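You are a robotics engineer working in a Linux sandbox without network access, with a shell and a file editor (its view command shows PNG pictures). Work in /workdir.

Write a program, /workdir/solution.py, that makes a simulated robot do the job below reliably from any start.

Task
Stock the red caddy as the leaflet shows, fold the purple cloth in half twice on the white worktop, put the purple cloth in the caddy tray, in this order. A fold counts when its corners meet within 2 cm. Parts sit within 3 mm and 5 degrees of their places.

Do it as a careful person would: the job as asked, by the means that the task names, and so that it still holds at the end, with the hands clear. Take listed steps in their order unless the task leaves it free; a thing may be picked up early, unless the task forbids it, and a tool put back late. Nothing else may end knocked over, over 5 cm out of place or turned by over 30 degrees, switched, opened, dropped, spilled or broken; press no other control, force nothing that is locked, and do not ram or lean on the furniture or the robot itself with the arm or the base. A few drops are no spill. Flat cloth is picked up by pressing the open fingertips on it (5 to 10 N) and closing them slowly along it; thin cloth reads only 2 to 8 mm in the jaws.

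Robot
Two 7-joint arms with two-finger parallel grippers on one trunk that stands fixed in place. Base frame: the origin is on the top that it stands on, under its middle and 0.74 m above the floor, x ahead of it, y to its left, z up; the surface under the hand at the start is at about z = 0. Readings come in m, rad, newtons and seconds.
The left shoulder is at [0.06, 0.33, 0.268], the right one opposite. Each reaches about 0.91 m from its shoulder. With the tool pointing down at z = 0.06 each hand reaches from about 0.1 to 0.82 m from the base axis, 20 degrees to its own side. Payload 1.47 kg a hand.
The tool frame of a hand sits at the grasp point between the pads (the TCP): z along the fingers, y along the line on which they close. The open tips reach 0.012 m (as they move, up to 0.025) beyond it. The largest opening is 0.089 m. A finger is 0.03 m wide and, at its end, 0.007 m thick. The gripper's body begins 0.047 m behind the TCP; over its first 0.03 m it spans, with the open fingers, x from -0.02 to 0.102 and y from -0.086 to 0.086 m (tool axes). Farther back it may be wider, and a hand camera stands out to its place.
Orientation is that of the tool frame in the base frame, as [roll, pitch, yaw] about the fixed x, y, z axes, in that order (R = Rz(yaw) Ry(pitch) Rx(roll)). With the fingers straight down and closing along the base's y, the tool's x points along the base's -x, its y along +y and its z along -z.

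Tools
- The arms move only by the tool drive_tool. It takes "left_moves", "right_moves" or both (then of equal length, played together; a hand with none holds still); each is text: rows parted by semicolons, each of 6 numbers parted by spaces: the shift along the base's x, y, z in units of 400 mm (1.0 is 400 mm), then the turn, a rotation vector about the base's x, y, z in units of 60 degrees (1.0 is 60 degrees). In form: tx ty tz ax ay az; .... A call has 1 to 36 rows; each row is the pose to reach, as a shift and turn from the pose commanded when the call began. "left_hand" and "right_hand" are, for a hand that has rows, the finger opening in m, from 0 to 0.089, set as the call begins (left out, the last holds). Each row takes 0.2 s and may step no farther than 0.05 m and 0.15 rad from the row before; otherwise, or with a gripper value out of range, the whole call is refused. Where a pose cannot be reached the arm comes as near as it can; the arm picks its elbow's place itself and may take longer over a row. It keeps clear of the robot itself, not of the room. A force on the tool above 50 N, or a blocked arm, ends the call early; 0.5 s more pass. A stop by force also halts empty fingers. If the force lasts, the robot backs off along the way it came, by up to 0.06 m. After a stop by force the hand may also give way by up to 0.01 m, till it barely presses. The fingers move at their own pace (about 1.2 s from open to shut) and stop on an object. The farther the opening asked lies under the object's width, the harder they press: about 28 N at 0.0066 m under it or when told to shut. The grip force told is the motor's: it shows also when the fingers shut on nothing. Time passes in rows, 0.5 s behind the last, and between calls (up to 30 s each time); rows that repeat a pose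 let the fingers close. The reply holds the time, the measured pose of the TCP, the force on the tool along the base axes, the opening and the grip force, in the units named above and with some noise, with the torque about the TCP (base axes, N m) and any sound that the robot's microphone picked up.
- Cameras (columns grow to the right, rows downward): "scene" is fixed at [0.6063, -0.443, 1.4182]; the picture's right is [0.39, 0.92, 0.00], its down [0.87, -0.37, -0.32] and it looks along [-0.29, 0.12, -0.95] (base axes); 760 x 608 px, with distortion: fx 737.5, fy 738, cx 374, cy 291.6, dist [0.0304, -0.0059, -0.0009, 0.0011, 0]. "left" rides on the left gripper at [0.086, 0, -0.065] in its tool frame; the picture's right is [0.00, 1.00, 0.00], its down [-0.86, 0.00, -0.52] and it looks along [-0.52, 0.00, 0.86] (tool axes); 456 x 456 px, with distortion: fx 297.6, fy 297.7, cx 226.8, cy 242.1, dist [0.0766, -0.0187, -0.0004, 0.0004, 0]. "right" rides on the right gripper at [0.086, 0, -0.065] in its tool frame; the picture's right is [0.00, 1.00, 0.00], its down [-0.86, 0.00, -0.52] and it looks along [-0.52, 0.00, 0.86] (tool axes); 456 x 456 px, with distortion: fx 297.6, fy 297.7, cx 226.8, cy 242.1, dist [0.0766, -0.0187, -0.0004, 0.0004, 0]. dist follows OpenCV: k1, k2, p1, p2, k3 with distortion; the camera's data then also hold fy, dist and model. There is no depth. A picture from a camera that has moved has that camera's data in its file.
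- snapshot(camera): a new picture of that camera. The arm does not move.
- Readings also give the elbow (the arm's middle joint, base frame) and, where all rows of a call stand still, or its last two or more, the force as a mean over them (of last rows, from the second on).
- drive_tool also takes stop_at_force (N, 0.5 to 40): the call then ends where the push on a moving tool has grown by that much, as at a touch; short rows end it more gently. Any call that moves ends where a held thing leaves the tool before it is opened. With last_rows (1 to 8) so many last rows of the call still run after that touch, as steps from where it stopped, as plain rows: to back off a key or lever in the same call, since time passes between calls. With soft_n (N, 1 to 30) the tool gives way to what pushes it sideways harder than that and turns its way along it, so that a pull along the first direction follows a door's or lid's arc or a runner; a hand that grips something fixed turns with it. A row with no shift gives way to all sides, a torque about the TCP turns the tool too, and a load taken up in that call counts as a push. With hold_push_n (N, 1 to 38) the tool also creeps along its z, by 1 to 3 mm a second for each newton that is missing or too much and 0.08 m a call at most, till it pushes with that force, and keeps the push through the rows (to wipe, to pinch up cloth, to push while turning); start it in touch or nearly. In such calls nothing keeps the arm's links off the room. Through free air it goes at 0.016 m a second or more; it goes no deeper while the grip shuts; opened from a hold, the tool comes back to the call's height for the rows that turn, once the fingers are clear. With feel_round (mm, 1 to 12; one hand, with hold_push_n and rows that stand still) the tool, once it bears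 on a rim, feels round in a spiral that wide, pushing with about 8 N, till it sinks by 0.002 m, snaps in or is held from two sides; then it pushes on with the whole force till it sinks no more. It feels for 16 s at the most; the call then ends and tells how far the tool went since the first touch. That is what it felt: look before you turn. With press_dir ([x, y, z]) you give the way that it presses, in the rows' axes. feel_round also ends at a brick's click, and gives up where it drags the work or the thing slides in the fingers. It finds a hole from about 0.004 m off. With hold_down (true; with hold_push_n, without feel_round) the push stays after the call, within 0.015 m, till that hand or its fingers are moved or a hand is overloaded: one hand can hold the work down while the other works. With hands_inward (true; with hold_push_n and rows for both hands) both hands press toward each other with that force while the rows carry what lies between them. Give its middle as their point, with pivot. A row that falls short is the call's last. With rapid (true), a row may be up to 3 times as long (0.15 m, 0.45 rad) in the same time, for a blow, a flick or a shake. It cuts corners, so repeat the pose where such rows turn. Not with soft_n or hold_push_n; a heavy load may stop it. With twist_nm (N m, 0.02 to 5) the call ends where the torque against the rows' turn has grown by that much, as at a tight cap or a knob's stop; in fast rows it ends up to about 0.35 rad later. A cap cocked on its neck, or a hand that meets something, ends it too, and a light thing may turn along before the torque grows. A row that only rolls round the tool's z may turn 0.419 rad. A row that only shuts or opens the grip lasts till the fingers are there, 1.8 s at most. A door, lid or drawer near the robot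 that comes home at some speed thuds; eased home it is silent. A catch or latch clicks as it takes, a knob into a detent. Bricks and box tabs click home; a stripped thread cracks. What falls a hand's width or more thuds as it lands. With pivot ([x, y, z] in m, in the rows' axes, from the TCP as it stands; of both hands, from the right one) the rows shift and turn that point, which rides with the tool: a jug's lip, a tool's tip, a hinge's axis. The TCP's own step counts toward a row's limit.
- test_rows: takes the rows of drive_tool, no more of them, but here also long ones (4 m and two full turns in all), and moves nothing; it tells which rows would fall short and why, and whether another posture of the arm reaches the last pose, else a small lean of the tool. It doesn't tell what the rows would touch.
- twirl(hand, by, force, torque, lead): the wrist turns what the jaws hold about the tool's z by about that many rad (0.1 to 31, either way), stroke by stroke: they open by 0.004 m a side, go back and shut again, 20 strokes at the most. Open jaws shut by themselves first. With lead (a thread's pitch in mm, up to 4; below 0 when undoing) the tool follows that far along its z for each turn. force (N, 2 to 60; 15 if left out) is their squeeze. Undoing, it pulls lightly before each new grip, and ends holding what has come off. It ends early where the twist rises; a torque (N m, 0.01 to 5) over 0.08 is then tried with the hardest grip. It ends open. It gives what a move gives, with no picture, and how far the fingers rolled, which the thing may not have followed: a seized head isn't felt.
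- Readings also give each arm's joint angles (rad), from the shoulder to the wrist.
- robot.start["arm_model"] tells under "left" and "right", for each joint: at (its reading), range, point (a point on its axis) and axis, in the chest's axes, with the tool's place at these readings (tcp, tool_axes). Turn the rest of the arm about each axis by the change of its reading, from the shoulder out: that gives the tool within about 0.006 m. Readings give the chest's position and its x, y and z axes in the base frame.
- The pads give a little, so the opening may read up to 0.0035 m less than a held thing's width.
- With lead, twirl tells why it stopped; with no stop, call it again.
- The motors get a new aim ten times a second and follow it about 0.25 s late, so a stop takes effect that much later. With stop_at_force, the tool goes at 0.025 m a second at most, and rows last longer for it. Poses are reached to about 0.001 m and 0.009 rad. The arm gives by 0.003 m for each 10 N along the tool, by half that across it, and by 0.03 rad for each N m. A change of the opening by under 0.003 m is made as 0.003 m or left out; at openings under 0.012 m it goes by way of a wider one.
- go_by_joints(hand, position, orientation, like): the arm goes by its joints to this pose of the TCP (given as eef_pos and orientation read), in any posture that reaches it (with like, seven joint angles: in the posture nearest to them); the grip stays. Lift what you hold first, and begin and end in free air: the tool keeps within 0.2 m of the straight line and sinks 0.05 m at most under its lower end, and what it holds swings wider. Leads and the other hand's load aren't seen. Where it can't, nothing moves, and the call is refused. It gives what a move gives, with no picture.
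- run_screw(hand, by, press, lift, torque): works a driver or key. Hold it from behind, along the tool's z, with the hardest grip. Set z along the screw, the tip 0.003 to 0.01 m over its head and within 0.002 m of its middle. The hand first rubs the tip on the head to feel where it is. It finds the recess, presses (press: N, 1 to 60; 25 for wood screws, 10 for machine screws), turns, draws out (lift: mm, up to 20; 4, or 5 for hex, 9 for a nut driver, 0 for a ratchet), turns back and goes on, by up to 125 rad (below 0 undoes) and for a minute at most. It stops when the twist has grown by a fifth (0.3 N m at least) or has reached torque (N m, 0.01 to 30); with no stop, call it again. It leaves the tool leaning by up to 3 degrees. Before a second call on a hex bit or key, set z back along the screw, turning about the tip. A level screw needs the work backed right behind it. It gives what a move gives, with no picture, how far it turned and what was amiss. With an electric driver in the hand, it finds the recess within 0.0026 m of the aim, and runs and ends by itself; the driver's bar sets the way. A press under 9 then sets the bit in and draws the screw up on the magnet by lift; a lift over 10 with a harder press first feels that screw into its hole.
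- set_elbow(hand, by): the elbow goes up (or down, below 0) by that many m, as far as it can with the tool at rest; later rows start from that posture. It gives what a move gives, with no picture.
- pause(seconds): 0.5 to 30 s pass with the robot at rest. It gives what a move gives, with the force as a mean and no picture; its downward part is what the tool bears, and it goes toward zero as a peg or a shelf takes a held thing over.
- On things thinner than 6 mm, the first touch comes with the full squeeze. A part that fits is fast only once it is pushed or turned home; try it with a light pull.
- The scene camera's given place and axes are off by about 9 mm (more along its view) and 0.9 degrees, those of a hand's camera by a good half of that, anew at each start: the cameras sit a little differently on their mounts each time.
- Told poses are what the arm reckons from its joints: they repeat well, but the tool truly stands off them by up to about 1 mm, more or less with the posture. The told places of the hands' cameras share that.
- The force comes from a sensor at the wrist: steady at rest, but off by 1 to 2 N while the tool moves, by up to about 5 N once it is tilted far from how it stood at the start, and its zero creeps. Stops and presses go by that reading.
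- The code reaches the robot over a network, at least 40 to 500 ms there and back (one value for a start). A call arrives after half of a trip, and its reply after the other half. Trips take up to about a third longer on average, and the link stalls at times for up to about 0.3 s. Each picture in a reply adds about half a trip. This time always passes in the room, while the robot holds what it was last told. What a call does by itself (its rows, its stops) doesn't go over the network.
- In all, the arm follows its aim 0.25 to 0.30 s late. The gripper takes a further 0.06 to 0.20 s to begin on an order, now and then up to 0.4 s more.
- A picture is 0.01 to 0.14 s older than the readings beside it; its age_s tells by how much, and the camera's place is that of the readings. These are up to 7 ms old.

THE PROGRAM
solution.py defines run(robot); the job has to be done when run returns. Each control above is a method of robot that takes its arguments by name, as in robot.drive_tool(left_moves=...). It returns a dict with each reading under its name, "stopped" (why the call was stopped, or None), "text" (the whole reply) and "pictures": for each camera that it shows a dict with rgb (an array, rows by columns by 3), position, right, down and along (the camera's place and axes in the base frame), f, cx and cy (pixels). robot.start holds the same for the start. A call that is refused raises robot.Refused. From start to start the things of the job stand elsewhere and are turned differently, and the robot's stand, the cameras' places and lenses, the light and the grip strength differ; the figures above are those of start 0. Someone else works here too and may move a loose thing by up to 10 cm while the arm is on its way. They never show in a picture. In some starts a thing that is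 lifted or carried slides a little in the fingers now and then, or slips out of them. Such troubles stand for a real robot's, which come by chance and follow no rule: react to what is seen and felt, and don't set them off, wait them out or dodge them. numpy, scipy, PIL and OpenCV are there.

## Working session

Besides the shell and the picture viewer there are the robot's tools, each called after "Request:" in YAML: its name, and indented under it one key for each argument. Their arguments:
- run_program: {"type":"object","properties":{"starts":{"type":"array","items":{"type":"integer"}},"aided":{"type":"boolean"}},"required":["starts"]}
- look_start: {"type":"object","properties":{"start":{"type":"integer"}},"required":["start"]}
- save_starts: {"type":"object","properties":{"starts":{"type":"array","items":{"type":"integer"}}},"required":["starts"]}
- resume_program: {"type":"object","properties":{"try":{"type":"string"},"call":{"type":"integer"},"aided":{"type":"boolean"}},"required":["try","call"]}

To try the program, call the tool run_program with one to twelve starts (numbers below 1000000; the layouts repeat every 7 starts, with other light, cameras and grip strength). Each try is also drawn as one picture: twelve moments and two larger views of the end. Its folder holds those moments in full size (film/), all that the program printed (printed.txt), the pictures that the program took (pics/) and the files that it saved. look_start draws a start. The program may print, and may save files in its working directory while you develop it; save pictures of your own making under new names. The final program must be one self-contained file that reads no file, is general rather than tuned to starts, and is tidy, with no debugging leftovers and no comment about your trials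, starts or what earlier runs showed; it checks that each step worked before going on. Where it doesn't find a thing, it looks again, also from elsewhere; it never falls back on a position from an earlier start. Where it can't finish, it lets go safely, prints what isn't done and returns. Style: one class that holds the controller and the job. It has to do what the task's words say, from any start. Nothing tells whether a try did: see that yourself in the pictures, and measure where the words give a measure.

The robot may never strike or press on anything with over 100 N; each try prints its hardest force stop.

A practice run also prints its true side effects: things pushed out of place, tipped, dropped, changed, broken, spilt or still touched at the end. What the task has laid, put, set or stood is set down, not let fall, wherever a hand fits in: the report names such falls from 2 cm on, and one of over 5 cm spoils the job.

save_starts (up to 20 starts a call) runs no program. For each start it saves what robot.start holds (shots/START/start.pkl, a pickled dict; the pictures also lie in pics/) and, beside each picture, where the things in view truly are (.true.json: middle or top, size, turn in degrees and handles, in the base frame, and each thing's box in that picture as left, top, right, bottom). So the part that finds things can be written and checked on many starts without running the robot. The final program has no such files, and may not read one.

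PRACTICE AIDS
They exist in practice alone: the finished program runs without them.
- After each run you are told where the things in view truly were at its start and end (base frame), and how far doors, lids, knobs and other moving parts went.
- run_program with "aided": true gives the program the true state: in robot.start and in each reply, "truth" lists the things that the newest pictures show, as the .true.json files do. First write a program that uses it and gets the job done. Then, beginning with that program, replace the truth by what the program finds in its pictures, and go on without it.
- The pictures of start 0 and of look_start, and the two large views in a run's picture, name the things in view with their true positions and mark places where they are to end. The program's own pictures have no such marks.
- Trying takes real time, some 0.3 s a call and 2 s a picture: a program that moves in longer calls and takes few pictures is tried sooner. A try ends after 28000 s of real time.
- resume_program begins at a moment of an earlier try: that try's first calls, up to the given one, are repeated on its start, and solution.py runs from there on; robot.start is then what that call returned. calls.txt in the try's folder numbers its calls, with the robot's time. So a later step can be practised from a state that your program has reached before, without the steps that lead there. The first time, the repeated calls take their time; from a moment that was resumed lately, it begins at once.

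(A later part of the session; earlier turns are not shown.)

```bash
cd /workdir && head -20 runs/060_start61/log.txt | cut -c1-200; cat dev/dbg.py | head -70
```

```text
  [245.5]  drive_tool right [0.1077 0.2062 0.1415] w 0.0355 F [0.1, 0.3, -0.3] q [-0.73 -0.59  2.05  1.86  0.6   1.06  2.44] SHORT 
      ['right hand out of reach, approached as far as the arm can: row 3 (row 3: the arm would meet the other arm; short by 0.014 m and 0.0 rad)']
Trying again: the crayon does not show in its socket
Trying again: the crayon was not found
Trying again: the crayon was not found
Trying again: the crayon was not found
Trying again: the crayon was not found
Trying again: the crayon was not found
Trying again: the crayon was not found
Trying again: the crayon was not found
Trying again: the crayon was not found
Giving up: the crayon could not be stocked. Not done: stock the caddy; fold the cloth twice and put it in the tray.
real 477

import pickle, time
np.set_printoptions(precision=4, suppress=True, linewidth=170)
class Spy:
    """wraps the robot: saves every picture with the state, logs stops"""
    def __init__(s,robot,verbose=False):
        s._r=robot; s.Refused=robot.Refused; s.start=dict(robot.start); s.start.setdefault('arm_model',MODEL); s.last=s.start; s.n=0; s.tag=''; s.truth={}; s.verbose=verbose; s.t0=time.time(); s.limit=1e9
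        s.note(s.start)
    def note(s,r):
        for t in r.get('truth') or []: s.truth[t['name']]=t
    def __getattr__(s,name):
        f=getattr(s._r,name)
        def call(**kw):
            if time.time()-s.t0>s.limit: raise TimeoutError('dev limit')
            try: r=f(**kw)
            except s.Refused as x:
                print('  REFUSED',name,str(x)[:150]); raise
            if name=='snapshot':
                s.note(r); c=kw['camera']; d=dict(r['pictures'][c]); d['truth']=r.get('truth'); d['tag']=s.tag; d['hand']=c
                d['state']={k:v for k,v in s.last.items() if k not in('pictures','text','truth','arm_model')}
                d['extra']=s.extra() if 'extra' in s.__dict__ else None
                pickle.dump(d,open(f's{s.n:03d}_{c}.pkl','wb')); s.n+=1
            elif name!='test_rows':
                s.last=r
                far='out of reach' in r['text']
                if far or (r['stopped'] and 'stop_at_force' not in kw) or s.verbose:
                    for h in HANDS:
                        if h+'_moves' in kw or kw.get('hand')==h: print(f"  [{r['time_s']:.1f}] {s.tag} {name} {h} {np.array(r[h+'_eef_pos'])} w {r[h+'_width']} F {r[h+'_ft_force']} q {np.round(r[h+'_joint angles'],2)} {'SHORT' if far else ''} {r['stopped'] or ''}")
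                if far and s.verbose is not None: print('     ',[l[:300] for l in r['text'].split('\n') if 'reach' in l])
                for l in r['text'].split('\n'):
                    if any(k in l.lower() for k in('sound','thud','heard','microphone')): print(f"  [{r['time_s']:.1f}] SOUND",l[:200])
            return r
        return call
import builtins
_logf=[None]
def print(*a,**k):
    if _logf[0] is None: _logf[0]=open('log.txt','w')
    builtins.print(*a,**k,file=_logf[0]); _logf[0].flush()
def brief(v):
    if isinstance(v,SimpleNamespace): return getattr(v,'name','view')
    if isinstance(v,np.ndarray): return str(np.round(v,4)).replace('\n','') if v.shape!=(3,3) else 'yaw%.0f/z%s'%(bearing(np.cross(v[:,1],-UP)),np.round(v[:,2],2)) if v.size<10 else 'arr'
    if isinstance(v,(tuple,list)): return '('+', '.join(brief(x) for x in v)+')' if len(v)<6 else '[%d]'%len(v)
    if isinstance(v,float): return '%.4f'%v
    return str(v)[:60]
def trace(j,spy,names):
    spy.extra=lambda:dict(mount=dict(j.mount),white=dict(j.white),caddy=j.caddy)
    for n in names:
        def mk(n,f):
            def g(*a,**k):
                old=spy.tag; spy.tag=n
                try: r=f(*a,**k)
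                except Trouble as e:
                    print(f"[{spy.last['time_s']:.0f}] {n} TROUBLE {str(e)[:90]}"); raise
                finally: spy.tag=old
                print(f"[{spy.last['time_s']:.0f} s{spy.n-1}] {n}",' '.join(brief(x) for x in a if isinstance(x,(SimpleNamespace,str)))[:30],'->',brief(r) if not(isinstance(r,np.ndarray) and r.size>12) else 'arr')
                if n=='survey': print('   ',{k:brief(v) for k,v in j.loose.items()})
                return r
            return g
        setattr(j,n,mk(n,getattr(j,n)))
```

```bash
cd /workdir && wc -l src/*.py && cat src/40_cloth.py
```

```text
  205 src/00_head.py
  375 src/10_vision.py
   92 src/15_cloth_vision.py
  159 src/20_motion.py
  452 src/30_stock.py
  349 src/40_cloth.py
   22 src/90_run.py
 1654 total

    # ------------------------------------------------------------ holding the cloth

    def fingers_at(self, hand, point, yaw, opening=0.0):
        """The pose with the fingertips at a point: upright, but leaning out where the arm's own column is near."""
        out = at_height(point, 0.0) - self.base(hand)
        lean = np.interp(np.linalg.norm(out) + 0.2 * point[2], (0.12, 0.2, 0.204), (23, 7, 0))
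        return tipped(np.array(point, float), tool(yaw, lean, bearing(out)), opening)

    def fingertips(self, hand):
        position, axes = self.pose(hand)
        return position + axes[:, 2] * tip_reach(self.opening(hand))

    def raised(self, hand, by):
        return self.fingertips(hand) + UP * by, yaw_of(self.aim[hand][1])

    def span(self):
        return np.linalg.norm(self.fingertips("left") - self.fingertips("right"))

    def holds(self, hand):
        return 0.0007 < self.opening(hand) < 0.02

    def wait_aside(self, hand):
        """Takes an empty hand up and out of the other's way."""
        way = 10.0 if hand == "left" else -55.0
        position = self.around(hand, way, 0.42, 0.3)
        if not self.arrived(hand, position):
            self.shift(hand, UP * max(0.16 - self.aim[hand][0][2], 0.0))
            self.swing(hand, position, tool(way))

    def fits(self, hand, position, axes):
        """Whether the arm reaches a pose, with room for the hand and with the wrist free to turn outward."""
        roll = wrap(yaw_of(axes) - bearing(position - self.base(hand))) * (1 if hand == "left" else -1)
        posts = self.obstacles() + TALL
        if hand == "left" and np.linalg.norm((position - self.base("right"))[:2]) < 0.19:
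            return False
        if hand == "right" and self.holds("left"):
            other, other_axes = self.pose("left")
            posts += [(*(other + ahead * other_axes[:, 0])[:2], radius, 1.0) for ahead, radius in ((0, 0.075), (0.09, 0.04))]
        return (-85 < roll < 165 and self.posture(hand, position, axes)[1] < 0.015
                and clearance(hand_points(0.04) @ axes.T + position, posts) > 0.003)

    def hover(self, hand, position, axes, jaws):
        """Brings an empty hand to a pose, from above."""
        start, start_axes = self.aim[hand]
        if np.linalg.norm(position - start) > 0.12 or np.linalg.norm(turn_between(start_axes, axes)) > 0.8:
            self.shift(hand, UP * max(0.13 - start[2], 0.0))
            if not self.swing(hand, at_height(position, max(position[2], 0.13)), axes):
                raise Trouble(f"the {hand} hand can't get over the cloth")
        above = at_height(position, max(position[2], self.aim[hand][0][2])), axes
        if self.move(hand, above, above, (position, axes), jaws=jaws, step=0.035, rest=1) \
                or not self.arrived(hand, position, 0.006):
            raise Trouble(f"the {hand} hand can't get down to the cloth")

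    def press(self, hand, point, yaw, opening, push, rows):
        """Presses the fingertips on the cloth."""
        self.hover(hand, *self.fingers_at(hand, at_height(point, 0.014), yaw, opening), opening)
        self.shift(hand, -UP * 0.026, step=0.005, stop_at_force=4)
        self.shift(hand, np.zeros(3), rest=rows, hold_push_n=push)

    def rub(self, hand, widths):
        """Takes the pressing fingertips along the cloth through these openings."""
        for width in widths:
            self.shift(hand, np.zeros(3), jaws=width, rest=0 if width else 5, hold_push_n=7)

    def pinch(self, hand, point, yaw, opening=0.04):
        """Presses the open fingertips on the cloth and closes them along it; returns whether they caught it."""
        self.press(hand, point, yaw, opening, 7, 2)
        self.rub(hand, [0.0])
        return self.holds(hand)

    def pinch_both_layers(self, hand, point, yaw):
        """Pinches two layers into a ridge; one of the wrong thickness is smoothed out and drawn anew, slowly."""
        widths = np.arange(0.012, 0.055, 0.006)
        self.pinch(hand, point, yaw)
        for _ in range(2):
            if not 0.0035 < self.opening(hand) < 0.0065:
                self.rub(hand, [*widths, *widths[-2::-1], 0.0])
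        return self.holds(hand)

    def through(self, hand, places):
        """Tool poses through places (fingertips, yaw), with others between them so that the wrist doesn't wind up."""
        poses = []
        for (start, start_yaw), (end, yaw) in zip([self.raised(hand, 0.0)] + places, places):
            before, after = (bearing(np.subtract(point, self.base(hand))) for point in (start, end))
            turned = wrap(yaw - after) - wrap(start_yaw - before) + wrap(after - before)
            poses += [self.fingers_at(hand, np.add(start, end) / 2, start_yaw + turned / 2),
                      self.fingers_at(hand, end, yaw)]
        return poses

    def tow(self, poses, step, rest):
        """Takes the hands that hold the cloth through poses, together."""
        if self.drive(poses, step=step, rest=rest) or not all(self.holds(hand) for hand in poses):
            raise Trouble("the cloth slipped out of a hand")
        if not all(self.arrived(hand, way[-1][0], 0.01) for hand, way in poses.items()):
            raise Trouble("the hands could not carry the cloth all the way")

    def carry(self, ways, step=0.02, rest=1):
        """Takes the fingertips that hold the cloth through places (point, yaw)."""
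        self.tow({hand: self.through(hand, places) for hand, places in ways.items()}, step, rest)

    def carry_between(self, middles, span, **options):
        """Carries the cloth between both hands, which face outward and keep `span` apart along y."""
        half = heading(90) * span / 2
        self.carry({"left": [(middle + half, 90) for middle in middles],
                    "right": [(middle - half, -90) for middle in middles]}, **options)

    def release(self, hands, opening=0.04):
        """Opens the fingers and draws them back."""
        self.drive({hand: [self.aim[hand]] for hand in hands}, jaws=dict.fromkeys(hands, opening))
        self.drive({hand: [(self.aim[hand][0] - 0.08 * self.aim[hand][1][:, 2], self.aim[hand][1])] for hand in hands},
                   step=0.02)

    # ------------------------------------------------------------ spreading the cloth

    def view_cloth(self, expected=-0.24):
        """The cloth from above, through the right hand's camera, from as many places along y as it takes."""
        views = []
        for y in sorted((-0.24, -0.42, -0.05, 0.1, -0.65), key=lambda y: abs(y - expected)):
            self.shift("right", UP * max(0.13 - self.aim["right"][0][2], 0.0), jaws=JAWS_OPEN)
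            if self.swing("right", np.array([0.3, y, 0.27]), tool(0, -8)):
                views.append(self.look("right"))
                plan = cloth_plan(views)
                if plan is not None and (self.holds("left") or np.mean(plan.hidden) < 0.1):
                    return plan
        return cloth_plan(views) if views else None

    def way_in(self, hand, point, yaw):
        """`yaw` or its opposite, whichever lets the hand pinch upright at a point; None if neither does."""
        ways = (yaw, yaw + 180) if point[0] < WORKTOP[1][0] - 0.02 else ()
        return next((way for way in ways if self.fits(hand, *tipped(point, tool(way)))), None)

    def best_tip(self, plan, hand):
        """The tip that a hand gets at and that is most like a corner: the trailing one, or one next to the held one."""
        def cost(tip):
            off = tip.shares - CORNER_SHARES
            total = np.maximum(off, -off / 2) @ (0.5, 1.0, 0.5)
            if hand == "left":
                total += 9 * (tip.at[1] > -0.075) - self.trailing * (tip.at[1] + 0.2)
            elif self.holds("left"):
                apart = np.linalg.norm((tip.at - self.fingertips("left"))[:2])
                total += np.interp(apart, (0.305, 0.33), (0, 0.5)) + self.trailing * (0.5 * apart + (tip.at[0] < 0.25))
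            return total + sum(0.1 * nearness(np.linalg.norm(tip.at - at), 0.02) for at in self.tried)

        for tip in sorted(tips_of(plan) if plan else [], key=cost):
            if cost(tip) < 2 and self.way_in(hand, tip.at - 0.02 * tip.out, bearing(tip.out)) is not None:
                self.tried.append(tip.at)
                return tip
        return None

    def take_tip(self, hand, seen):
        """Looks at a tip from straight above and pinches it."""
        if seen is None:
            raise Trouble(f"the {hand} hand gets at no tip of the cloth")
        self.trailing = False
        for side in bearing(seen.out) + np.array([0, 45, -45, 90, -90, 135, -135, 180]):
            over = at_height(seen.at + 0.015 * heading(side), 0.16) - tool(side) @ CAMERA_AT, tool(side)
            if self.fits(hand, *over):
                self.hover(hand, *over, 0.06)
                break
        plan = cloth_plan([self.look(hand)])
        tips = [tip for tip in (tips_of(plan) if plan else []) if np.linalg.norm(tip.at - seen.at) < 0.035]
        if not tips:
            raise Trouble("the cloth is not where it was")
        tip = min(tips, key=lambda tip: tip.shares[:2].sum() + 3 * np.linalg.norm(tip.at - seen.at))
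        for depth in (0.009, 0.014):
            point, yaw, opening = bite_of(plan, tip, depth)
            way = self.way_in(hand, point, yaw)
            if way is not None and self.pinch(hand, point, way, opening):
                return
            self.release([hand], opening)
        raise Trouble("the cloth could not be pinched")

    def lay_alone(self, hand):
        """Lets the cloth hang from one hand and lays it along the worktop, so that its lowest corner trails."""
        point, yaw = self.raised(hand, max(0.2 - self.fingertips(hand)[2], 0.0))
        roll = np.clip(wrap(yaw - bearing(point - self.base(hand))), -60, 60)
        end = -0.57 if hand == "right" else -0.32
        way = [(np.array([0.31, y, z]), bearing((0.31, y, 0.0) - self.base(hand)) + roll)
               for y, z in ((-0.11, 0.45), (-0.11 + (end + 0.11) * 0.8, 0.1), (end, 0.012))]
        self.carry({hand: [(point, yaw), way[0]]}, 0.03, rest=6)
        self.carry({hand: way[1:]}, 0.02)
        self.release([hand])
        self.trailing = True

    def stretch(self):
        """Lifts the cloth in both hands and draws them apart till it is taut; returns their distance."""
        def tension():
            return (self.state["right_ft_force"][1] - self.state["left_ft_force"][1]) / 2

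        span = min(self.span() - 0.005, 0.255)
        self.carry({hand: [self.raised(hand, 0.05)] for hand in HANDS}, rest=0)
        self.carry_between([(0.3, -0.1 - span / 2, 0.34)], span, step=0.025, rest=5)
        slack = tension()
        while span < 0.385 and tension() < slack + 0.7:
            span += 0.006
            self.carry_between([(0.3, -0.1 - span / 2, 0.34)], span, rest=2)
        return span - 0.008

    def lay_out(self, span):
        """Lays the cloth down toward the worktop's edge and a little over it, if it proves to hang by one whole side."""
        if not 0.25 < span < 0.305:
            return False
        y = -0.083 - span / 2
        self.carry_between([(0.3, y, 0.33), (0.18, y, 0.33)], span, step=0.03, rest=6)
        self.carry_between([(0.185, y, 0.28), (0.25, y, 0.21), (0.33, y, 0.12)], span, step=0.018)
        laid = plan_grid((0.195, y - 0.13), (0.24, y + 0.13), 0.005, 0.002)
        if purple_share([self.look(hand) for hand in HANDS], laid) < 0.95:
            return False
        self.carry_between([(0.41, y, 0.045), (0.475, y, 0.008)], span, rest=2)
        self.release(HANDS)
        return True

    def lay_back(self, span):
        """Lays the cloth down toward the robot, so that its free corners trail; the right hand lets go."""
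        y = -0.1 - span / 2
        self.carry_between([(0.33, y, 0.34), (0.39, y, 0.34)], span, step=0.03, rest=6)
        self.carry_between([(0.2, y, 0.15), (0.195, y, 0.03)], span, step=0.018)
        self.release(["right"])
        self.trailing = True

    def spread(self, plan):
        """Gets two neighbouring corners into the hands and lays the cloth out flat by them."""
        tip = self.best_tip(plan, "left")
        if tip is None or not (self.trailing or tip.shares[1] < 0.31):
            self.take_tip("right", self.best_tip(plan, "right"))
            return self.lay_alone("right")
        self.wait_aside("right")
        self.take_tip("left", tip)
        self.carry({"left": [self.raised("left", 0.03), ((0.35, -0.12, 0.05), 10)]}, 0.015)
        for last in (False, True):
            self.take_tip("right", self.best_tip(self.view_cloth(), "right"))
            span = self.stretch()
            if self.lay_out(span):
                return None
            if last or span > 0.37:
                break
            self.lay_back(span)
        raise Trouble("the cloth does not hang by one side")

    # ------------------------------------------------------------ folding the cloth

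    def flatten(self, corners):
        """Presses the curl out of the spread cloth's two near corners."""
        for hand, corner, inward in (("right", corners[0], 45), ("left", corners[1], -45)):
            self.press(hand, corner + 0.016 * heading(inward), 0 if hand == "right" else 45, 0.0, 8, 10)
            self.release([hand], 0.0)
            self.wait_aside(hand)

    def lift_by_midline(self, left, right, pinches):
        """Pinches the cloth at both ends of a line and lifts it till its halves hang together."""
        way = unit(left - right)
        grips = {"left": (left - 0.013 * way, bearing(way)), "right": (right + 0.013 * way, bearing(-way))}
        for hand, pinch in pinches.items():
            if not pinch(hand, *grips[hand]):
                raise Trouble("the cloth's edge could not be pinched")
        self.carry({hand: [self.raised(hand, 0.167)] for hand in HANDS}, 0.018, rest=2)
        return self.span()

    def fold_first(self, corners):
        """Lifts the spread cloth by its middle and draws it back onto the worktop over the edge."""
        half = np.linalg.norm(corners[1] - corners[0]) / 2 + 0.002
        span = self.lift_by_midline(corners[1] + half * unit(corners[2] - corners[1]),
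                                    corners[0] + half * unit(corners[3] - corners[0]),
                                    {"right": self.pinch, "left": self.pinch})
        self.carry_between([(0.435, -0.235, 0.167), (0.435, -0.235, 0.097)], span, rest=2)
        self.carry_between([(0.39, -0.235, 0.057), (0.33, -0.235, 0.022), (0.25, -0.235, 0.005)],
                           span, step=0.012, rest=2)
        self.release(HANDS)

    def fold_second(self, corners):
        """Lifts the strip by its middle and lays it down toward the caddy.

        The left hand, which has the open edges, leans and runs ahead, so that it draws their corners even.
        """
        self.wait_aside("right")
        span = self.lift_by_midline(corners[2:].mean(0), corners[:2].mean(0),
                                    {"left": self.pinch_both_layers, "right": self.pinch})
        poses = {hand: [] for hand in HANDS}
        for y, z, lean, ahead in ((-0.365, 0.17, 30, 0), (-0.33, 0.125, 35, 0), (-0.28, 0.08, 42, 0),
                                  (-0.235, 0.045, 42, 2), (-0.205, 0.025, 42, 4.3), (-0.175, 0.012, 42, 7.5)):
            point = np.array([0.37, y, z])
            poses["left"].append(tipped(point, tool(0, lean, 90)))
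            poses["right"].append(self.fingers_at("right", point - span * heading(ahead), 180))
        self.tow({hand: way[:1] for hand, way in poses.items()}, 0.02, 4)
        self.tow({hand: way[1:] for hand, way in poses.items()}, 0.012, 2)
        self.release(HANDS, 0.018)

    def stow(self, corners):
        """Draws the folded cloth by its crease over the caddy's wall into the tray."""
        way = unit(corners[1] + corners[2] - corners[0] - corners[3])
        point = corners[1:3].mean(0) - 0.005 * way
        if not self.pinch("right", point, bearing(way) - 90):
            raise Trouble("the folded cloth could not be pinched")
        self.carry({"right": [(on_caddy(self.caddy, *place), self.caddy[2] + yaw) for place, yaw in (
            ((0.165, -0.17, 0.087), 10), ((0.145, -0.11, 0.092), 10), ((0.145, -0.04, 0.057), 0),
            ((0.148, 0.03, 0.027), 0), ((0.148, 0.085, 0.011), 0))]}, step=0.012, rest=2)
        self.release(["right"], 0.035)

    def in_tray(self, corners):
        across_row, along_row, _ = np.transpose((corners - at_height(self.caddy, 0.0)) @ tool(self.caddy[2]))
        return np.all((across_row > TRAY[0]) & (across_row < TRAY[1]) & (np.abs(along_row) < TRAY[3]))

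    def put_down(self):
        """After a mishap: lays what the hands still hold of the cloth on the worktop."""
        self.drive({hand: [self.aim[hand]] for hand in HANDS}, rest=3)
        holding = [hand for hand in HANDS if self.holds(hand)][-1:]
        for hand in HANDS:
            if hand not in holding:
                self.release([hand])
                self.wait_aside(hand)
        for hand in holding:
            try:
                self.lay_alone(hand)
            except Trouble:
                self.shift(hand, -UP * max(self.fingertips(hand)[2] - 0.06, 0.0), step=0.02)
                self.release([hand])

    def fold_and_stow(self):
        """Looks at the cloth and takes the next step that its shape calls for, till it lies folded in the tray."""
        done, self.tried = 0, []
        for _ in range(30):
            self.wait_aside("left")
            plan = self.view_cloth(0.1 if done == 3 else -0.24)
            if plan is None:
                raise Trouble("the cloth was not found")
            sheet = oblong(plan, (0.19, 0.25), (0.3, 0.325))
            strip = oblong(plan, (0.145, 0.168), (0.3, 0.325)) if done == 1 else None
            square = oblong(plan, (0.145, 0.17), (0.135, 0.175)) if done >= 2 else None
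            if square is not None and self.in_tray(square):
                return
            try:
                if square is not None:
                    self.stow(square)
                    done = 3
                elif strip is not None:
                    self.fold_second(strip)
                    done = 2
                elif sheet is not None:
                    self.flatten(sheet)
                    self.fold_first(sheet)
                    done = 1
                else:
                    done = 0
                    self.spread(plan)
            except Trouble as trouble:
                print(f"Trying again: {trouble}")
                self.put_down()
        raise Trouble("the cloth could not be folded and laid in the tray")
```

```bash
cd /workdir && cat src/00_head.py src/20_motion.py src/90_run.py
```

```text
"""Stocks the caddy, folds the cloth in half twice and lays it in the caddy's tray."""
from types import SimpleNamespace

import cv2
import numpy as np
from scipy import ndimage
from scipy.optimize import least_squares
from scipy.sparse import coo_matrix, csgraph
from scipy.spatial.distance import cdist
from scipy.spatial.transform import Rotation

HANDS = ("left", "right")
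UP = np.array([0.0, 0.0, 1.0])

# The kit in the leaflet's order. `profile` is a part's outline as (radius, height) from foot to top, `lines`
# the circles that show on it, `paint` its colours as (colour, from, to), `grip` its width in the jaws, `depth`
# how far under its top it is taken, `seat` its socket's place along the caddy's row, `ring` that socket's rim.
CAN = dict(profile=[(0.024, 0.0), (0.026, 0.0018), (0.026, 0.098), (0.025, 0.102), (0.025, 0.130), (0.021, 0.134)],
           lines=[(0.026, 0.0958), (0.026, 0.0995), (0.025, 0.102)], grip=0.052, depth=0.024, ring=0.029)
PARTS = [
    SimpleNamespace(name="cleaner can", paint=[("blue", 0.0, 0.094), ("blue", 0.1, 0.13)], seat=-0.0985, **CAN),
    SimpleNamespace(name="dye can", paint=[("red", 0.0, 0.094), ("red", 0.1, 0.13)], seat=-0.0375, **CAN),
    SimpleNamespace(name="developer can", paint=[("white", 0.0, 0.094), ("white", 0.1, 0.13)], seat=0.0615, **CAN),
    SimpleNamespace(name="lamp", paint=[("yellow", 0.0, 0.068), ("black", 0.076, 0.104)], seat=0.012,
                    profile=[(0.0138, 0.0), (0.0138, 0.077), (0.017, 0.077), (0.017, 0.101), (0.014, 0.104)],
                    lines=[(0.017, 0.077)], grip=0.034, depth=0.009, ring=0.017),
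    SimpleNamespace(name="crayon", paint=[("green", 0.0, 0.068), ("white", 0.072, 0.086)], seat=0.1095,
                    profile=[(0.012, 0.0), (0.012, 0.0675), (0.009, 0.071), (0.008, 0.071), (0.008, 0.082), (0.004, 0.086)],
                    lines=[(0.008, 0.071)], grip=0.024, depth=0.005, ring=0.015),
]
HUES = {"red": (-22, 16, 0.35), "yellow": (28, 64, 0.45), "green": (85, 170, 0.25),
        "blue": (190, 236, 0.3), "purple": (243, 305, 0.16)}    # from hue, to hue, least saturation
RIM_Z = 0.0415          # the sockets' rims, above the worktop
FLOOR_Z = 0.004         # the floor of the sockets and of the tray
CLOTH = 0.31            # the cloth's side
CORNER_SHARES = np.array([0.33, 0.27, 0.26])    # how much of small discs round a flat corner is cloth
HEAP_Z = 0.062          # the crumpled cloth is no higher than this
TRAY = (0.039, 0.257, -0.130, 0.130)    # the tray in the caddy's own axes, from the middle of the row
# Upright posts (x, y, radius, top) that the hand keeps off: the mast's bracket, and what stands taller.
BRACKET = (0.045, 0.0, 0.03, 0.104)
TALL = [(-0.005, 0.0, 0.03, 1.0), (0.06, 0.33, 0.055, 1.0), (0.06, -0.33, 0.055, 1.0)] + [
    (-0.14, y, 0.06, 0.3) for y in np.arange(-0.45, 0.0, 0.05)]
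WORKTOP = ((-0.15, -0.885), (0.407, 0.405))     # the part of the robot's worktop that the hands get at
JAWS_OPEN = 0.089
GIVE = 0.0003           # how far the arm gives along the tool, for each newton
CAMERA_AT = np.array([0.086, 0.0, -0.065])                                       # in the tool frame
CAMERA_AXES = np.array([[0, 1, 0], [-0.8556, 0, -0.5177], [-0.5177, 0, 0.8556]])  # right, down, along


class Trouble(Exception):
    """A step did not work out."""


# ---------------------------------------------------------------- geometry

def unit(v):
    v = np.asarray(v, float)
    return v / np.maximum(np.linalg.norm(v, axis=-1, keepdims=True), 1e-12)


def heading(degrees):
    return np.array([np.cos(np.radians(degrees)), np.sin(np.radians(degrees)), 0.0])


def bearing(v):
    return float(np.degrees(np.arctan2(v[1], v[0])))


def wrap(degrees):
    return (degrees + 180.0) % 360.0 - 180.0


def yaw_of(axes):
    """The way that the tool's camera side faces, whatever its lean."""
    return bearing(np.cross(axes[:, 1], -UP))


def at_height(p, z):
    return np.array([p[0], p[1], z], float)


def turn(vector):
    return Rotation.from_rotvec(vector).as_matrix()


def turn_between(axes, target):
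    return Rotation.from_matrix(target @ axes.T).as_rotvec()


def tool(yaw, lean=0.0, toward=None):
    """Fingers down with the camera's side toward `yaw`, the wrist leaning toward `toward` (degrees)."""
    upright = np.column_stack([heading(yaw), heading(yaw - 90.0), -UP])
    return turn(np.radians(lean) * heading((yaw if toward is None else toward) + 90.0)) @ upright


def aimed(eye, target, side):
    """The tool pose that has its camera at `eye`, looking at `target`, the picture's top toward `side`."""
    along = unit(np.asarray(target, float) - eye)
    right = unit(np.cross(along, heading(side)))
    axes = Rotation.from_matrix(np.column_stack([right, np.cross(along, right), along]) @ CAMERA_AXES).as_matrix()
    return eye - axes @ CAMERA_AT, axes


def tip_reach(opening):
    """How far the fingertips stand beyond the grasp point."""
    return 0.025 - 0.013 * (opening / JAWS_OPEN) ** 2.3


def tipped(point, axes, opening=0.0):
    """The tool pose that has the fingertips' lowest edge at a point."""
    return point - axes @ (0.015 * np.clip(-axes[2, 0] / 0.1, -1, 1), 0.0, tip_reach(opening)), axes


def hand_boxes(opening):
    """The hand as boxes (low corner, high corner) in the tool frame; the first six are the fingers."""
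    half, tip = opening / 2, tip_reach(opening)
    finger = [((-0.016, half, tip - 0.02), (0.016, half + 0.009, tip)),
              ((-0.016, half, tip - 0.044), (0.016, half + 0.014, tip - 0.02)),
              ((-0.018, half, -0.06), (0.018, half + 0.04, tip - 0.044))]
    other = [((a[0], -b[1], a[2]), (b[0], -a[1], b[2])) for a, b in finger]
    body = [((-0.025, -0.052, -0.17), (0.036, 0.052, -0.047)),
            ((-0.06, -0.03, -0.12), (-0.025, 0.03, -0.085)),
            ((0.036, -0.02, -0.12), (0.112, 0.02, -0.062))]
    return np.array(finger + other + body)


def hand_points(opening):
    """Points spread through the hand, in the tool frame."""
    points = []
    for low, high in hand_boxes(opening):
        ticks = [np.linspace(a, b, int((b - a) / step) + 2) for a, b, step in zip(low, high, (0.006, 0.006, 0.015))]
        points.append(np.stack(np.meshgrid(*ticks), -1).reshape(-1, 3))
    return np.vstack(points)


def clearance(points, posts):
    """The least distance, up to 2 cm, from the points to upright posts (x, y, radius, top)."""
    posts = np.reshape(posts, (-1, 4))
    gaps = [0.02]
    for top in np.unique(posts[:, 3]):
        low, some = points[points[:, 2] < top + 0.02], posts[posts[:, 3] == top]
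        gaps.append(np.maximum(cdist(low[:, :2], some[:, :2]) - some[:, 2], low[:, 2:] - top).min(initial=0.02))
    return min(gaps)


def nearness(distance, within):
    """1 at no distance, falling smoothly to 0 at `within`."""
    return np.clip(1 - distance / within, 0.0, None) ** 2


def cheapest_way(grid, cost, start, goal):
    """A smooth line over a grid of places, from start to goal, along which the cost sums up least."""
    places, index = grid.reshape(-1, 3), np.arange(cost.size).reshape(cost.shape)
    pairs = [(index[1:], index[:-1]), (index[:, 1:], index[:, :-1]),
             (index[1:, 1:], index[:-1, :-1]), (index[1:, :-1], index[:-1, 1:])]
    one, other = (np.concatenate([pair[k].ravel() for pair in pairs]) for k in (0, 1))
    weights = np.linalg.norm(places[one] - places[other], axis=1) * (cost.flat[one] + cost.flat[other])
    first, last = (np.linalg.norm((places - end)[:, :2], axis=1).argmin() for end in (start, goal))
    toward = csgraph.dijkstra(coo_matrix((weights, (one, other)), (cost.size, cost.size)), False, last, True)[1]
    cells = [first]
    while cells[-1] != last:
        cells.append(toward[cells[-1]])
    return np.vstack([start, ndimage.gaussian_filter1d(places[cells], 2, axis=0, mode="nearest")[2:-2], goal])


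def height_of(part):
    return part.profile[-1][1]


def radius_at(part, height):
    radii, heights = np.transpose(part.profile)
    return np.interp(height, heights, radii, left=0.0, right=0.0)


def above_rim(part):
    """What shows of a seated part, as a part of its own that stands on the rim."""
    cut = RIM_Z - FLOOR_Z
    return SimpleNamespace(
        profile=[(radius_at(part, cut), 0.0)] + [(radius, z - cut) for radius, z in part.profile if z > cut],
        lines=[(radius, z - cut) for radius, z in part.lines],
        paint=[(colour, max(low - cut, 0.0), high - cut) for colour, low, high in part.paint])


def posts_of(part, foot, axis=UP):
    """Upright posts that together cover a part."""
    if axis[2] > 0.98:
        return [(foot[0], foot[1], radius, foot[2] + top) for radius, top in part.profile[1:]]
    middles = foot + np.outer(np.linspace(0.1, 0.9, 6) * height_of(part), axis)
    return [(x, y, part.grip * 0.6, z + part.grip / 2) for x, y, z in middles]


def part_points(part, foot, axis):
    """Points round a part's foot and top."""
    first = unit(np.cross(axis, UP if abs(axis[2]) < 0.7 else heading(0)))
    angles = np.radians(np.arange(0, 360, 30))[:, None]
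    circle = part.grip / 2 * (np.cos(angles) * first + np.sin(angles) * np.cross(axis, first))
    return np.vstack([foot + share * height_of(part) * axis + circle for share in (0.0, 0.5, 1.0)])


def on_caddy(caddy, across, along, z):
    """A point given in the caddy's own axes; `caddy` is (x, y, yaw) of the middle of its row."""
    return at_height(caddy, z) + np.multiply.outer(across, heading(caddy[2])) \
        + np.multiply.outer(along, heading(caddy[2] + 90.0))


class Job:
    """Drives the two arms through the whole job."""

    def __init__(self, robot):
        self.robot = robot
        self.state = robot.start
        self.arms = robot.start["arm_model"]
        self.chest = np.array(robot.start["chest position"], float)
        self.aim = {hand: self.pose(hand) for hand in HANDS}
        self.mount = {hand: np.zeros(6) for hand in HANDS}
        self.caddy = None
        self.white = {hand: np.full(3, 200.0) for hand in HANDS}
        self.loose = {}
        self.held = None
        self.tried = []
        self.heap = []
        self.stocked = []
        self.trailing = False

    # ------------------------------------------------------------ the arms

    def pose(self, hand):
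        return (np.array(self.state[hand + "_eef_pos"], float),
                Rotation.from_euler("xyz", self.state[hand + "_orientation"]).as_matrix())

    def opening(self, hand):
        return self.state[hand + "_width"]

    def base(self, hand):
        return at_height(self.chest + self.arms[hand]["point"][0], 0.0)

    def around(self, hand, degrees, radius, z):
        return at_height(self.base(hand) + radius * heading(degrees), z)

    def chain(self, hand, angles):
        """The tool's pose and every joint's point and axis at these joint angles."""
        arm = self.arms[hand]
        axes, shift, points, lines = np.eye(3), np.zeros(3), [], []
        for point, axis, change in zip(arm["point"], unit(arm["axis"]), np.subtract(angles, arm["at"])):
            points.append(axes @ (self.chest + point) + shift)
            lines.append(axes @ axis)
            step = turn(lines[-1] * change)
            axes, shift = step @ axes, step @ (shift - points[-1]) + points[-1]
        return (axes @ (self.chest + arm["tcp"]) + shift, axes @ np.transpose(arm["tool_axes"]),
                np.array(points), np.array(lines))

    def posture(self, hand, position, axes):
        """Joint angles with the elbow up for a tool pose, and how far they miss it."""
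        limits = np.array(self.arms[hand]["range"])
        sign = np.sign(self.arms[hand]["axis"][0][2])
        way = bearing(position - 0.247 * axes[:, 2] - self.base(hand))
        roll = wrap(way - yaw_of(axes))
        angles = np.array([np.radians(way) * sign, -0.3, 0.0, 2.0, 0.0, 1.4, np.radians(roll) * sign])
        for _ in range(60):
            now, now_axes, points, lines = self.chain(hand, angles)
            miss = np.r_[position - now, 0.3 * turn_between(now_axes, axes), -0.3 * angles[2]]
            if np.linalg.norm(miss) < 3e-4:
                break
            slope = np.vstack([np.cross(lines, now - points).T, 0.3 * lines.T, 0.3 * np.eye(7)[2]])
            step = np.linalg.solve(slope.T @ slope + 1e-4 * np.eye(7), slope.T @ miss)
            angles = np.clip(angles + step * min(1.0, 0.5 / np.abs(step).max()), limits[:, 0], limits[:, 1])
        return angles, float(np.linalg.norm(miss))

    def rows_text(self, hand, poses):
        start, start_axes = self.aim[hand]
        rows, before = [], np.zeros(3)
        for position, axes in poses:
            vector = turn_between(start_axes, axes)
            before = min(vector, vector - 2 * np.pi * unit(vector), key=lambda v: np.linalg.norm(v - before))
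            rows.append(" ".join(f"{v:.5f}" for v in np.r_[(position - start) / 0.4, before / np.radians(60)]))
        return "; ".join(rows)

    def reaches(self, hand, *poses):
        reply = self.robot.test_rows(**{hand + "_moves": self.rows_text(hand, poses)})
        return "short" not in reply["text"]

    def drive(self, ways, step=0.045, jaws=None, rest=0, **options):
        """Takes each hand through its poses, together; returns why the motion was stopped, if it was."""
        rows = {hand: [self.aim[hand]] for hand in ways}
        for goals in zip(*ways.values()):
            legs = {}
            for hand, (position, axes) in zip(ways, goals):
                start, start_axes = rows[hand][-1]
                legs[hand] = (start, position - start, start_axes, turn_between(start_axes, axes))
            count = max(1, *(int(np.ceil(max(np.linalg.norm(shift) / step, np.linalg.norm(vector) / 0.14)))
                             for _, shift, _, vector in legs.values()))
            for hand, (start, shift, start_axes, vector) in legs.items():
                rows[hand] += [(start + shift * s, turn(vector * s) @ start_axes)
                               for s in np.arange(1, count + 1) / count]
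        rows = {hand: poses[1:] + poses[-1:] * rest for hand, poses in rows.items()}
        for first in range(0, len(next(iter(rows.values()))), 36):
            call = {hand + "_moves": self.rows_text(hand, poses[first:first + 36]) for hand, poses in rows.items()}
            call.update({hand + "_hand": float(width) for hand, width in (jaws or {}).items()})
            self.state = self.robot.drive_tool(**call, **options)
            astray = "out of reach" in self.state["text"] or self.state["stopped"]
            for hand, poses in rows.items():
                self.aim[hand] = poses[first:first + 36][-1]
                if astray or "hold_push_n" in options or not self.arrived(hand, self.aim[hand][0], 0.008):
                    position, axes = self.pose(hand)
                    give = 0.0 if astray else GIVE * self.state[hand + "_ft_force"][2]
                    self.aim[hand] = position - UP * give, axes
            if astray:
                break
        return self.state["stopped"]

    def move(self, hand, *poses, jaws=None, **options):
        return self.drive({hand: poses}, jaws=None if jaws is None else {hand: jaws}, **options)

    def shift(self, hand, by, **options):
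        return self.move(hand, (self.aim[hand][0] + by, self.aim[hand][1]), **options)

    def set_jaws(self, hand, width):
        return self.move(hand, self.aim[hand], jaws=width)

    def arrived(self, hand, position, within=0.004):
        return np.linalg.norm(self.pose(hand)[0] - position) < within

    def swing(self, hand, position, axes):
        """Goes by the joints, through free air, into the elbow-up posture for this pose."""
        like = self.posture(hand, position, axes)[0]
        try:
            self.state = self.robot.go_by_joints(
                hand=hand, position=position.tolist(), like=like.tolist(),
                orientation=Rotation.from_matrix(axes).as_euler("xyz").tolist())
        except self.robot.Refused:
            return False
        there = not self.state["stopped"] and self.arrived(hand, position)
        self.aim[hand] = (position, axes) if there else self.pose(hand)
        return there

    def along(self, hand, line, axes, step):
        """Even poses along a line, seen from above, that come to `axes` without winding up the wrist."""
        start, start_axes = self.aim[hand]
        rolls = [wrap(yaw_of(a) - bearing(p - self.base(hand))) for p, a in ((start, start_axes), (line[-1], axes))]
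        leans = [turn_between(tool(0), turn(-np.radians(yaw_of(a)) * UP) @ a) for a in (start_axes, axes)]
        covered = np.r_[0.0, np.cumsum(np.linalg.norm(np.diff(line[:, :2], axis=0), axis=1) + 1e-6)]
        count = int(max(covered[-1] / step, abs(rolls[1] - rolls[0]) / 7, np.linalg.norm(leans[1] - leans[0]) / 0.12))
        poses = []
        for s in np.arange(1, count + 1) / (count + 1):
            position = np.array([np.interp(s * covered[-1], covered, line[:, 0]),
                                 np.interp(s * covered[-1], covered, line[:, 1]), np.interp(s, (0, 1), line[[0, -1], 2])])
            yaw = bearing(position - self.base(hand)) + np.interp(s, (0, 1), rolls)
            poses.append((position, turn(np.radians(yaw) * UP) @ turn(leans[0] + s * (leans[1] - leans[0])) @ tool(0)))
        return poses + [(line[-1], axes)]

    def park(self, hand):
        """Turns an arm straight out to its own side, where it is least in the other's way."""
        way = 90.0 if hand == "left" else -90.0
        return self.swing(hand, self.around(hand, way, 0.52, 0.32), tool(way))

    def look(self, hand):
        """A new picture from a hand's camera, with the camera's corrected place."""
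        picture = self.robot.snapshot(camera=hand)["pictures"][hand]
        return view_of(picture, self.mount[hand], self.opening(hand), self.white[hand])

    def look_from(self, hand, eye, target, side):
        """A view from this place, or None if the arm can't get its camera there."""
        return self.look(hand) if self.swing(hand, *aimed(np.array(eye, float), target, side)) else None


    # ------------------------------------------------------------ the job

    def prepare(self):
        for hand, other in zip(HANDS, HANDS[::-1]):
            self.park(other)
            self.calibrate(hand)

    def run(self):
        steps = [(self.prepare, "find the caddy"), (self.stock, "stock the caddy"),
                 (self.fold_and_stow, "fold the cloth twice and put it in the tray")]
        for done, (step, _) in enumerate(steps):
            try:
                step()
            except (Trouble, self.robot.Refused) as trouble:
                print(f"Giving up: {trouble}. Not done: {'; '.join(words for _, words in steps[done:])}.")
                return
        print("Done: the caddy is stocked, and the folded cloth lies in its tray.")


def run(robot):
    Job(robot).run()
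```

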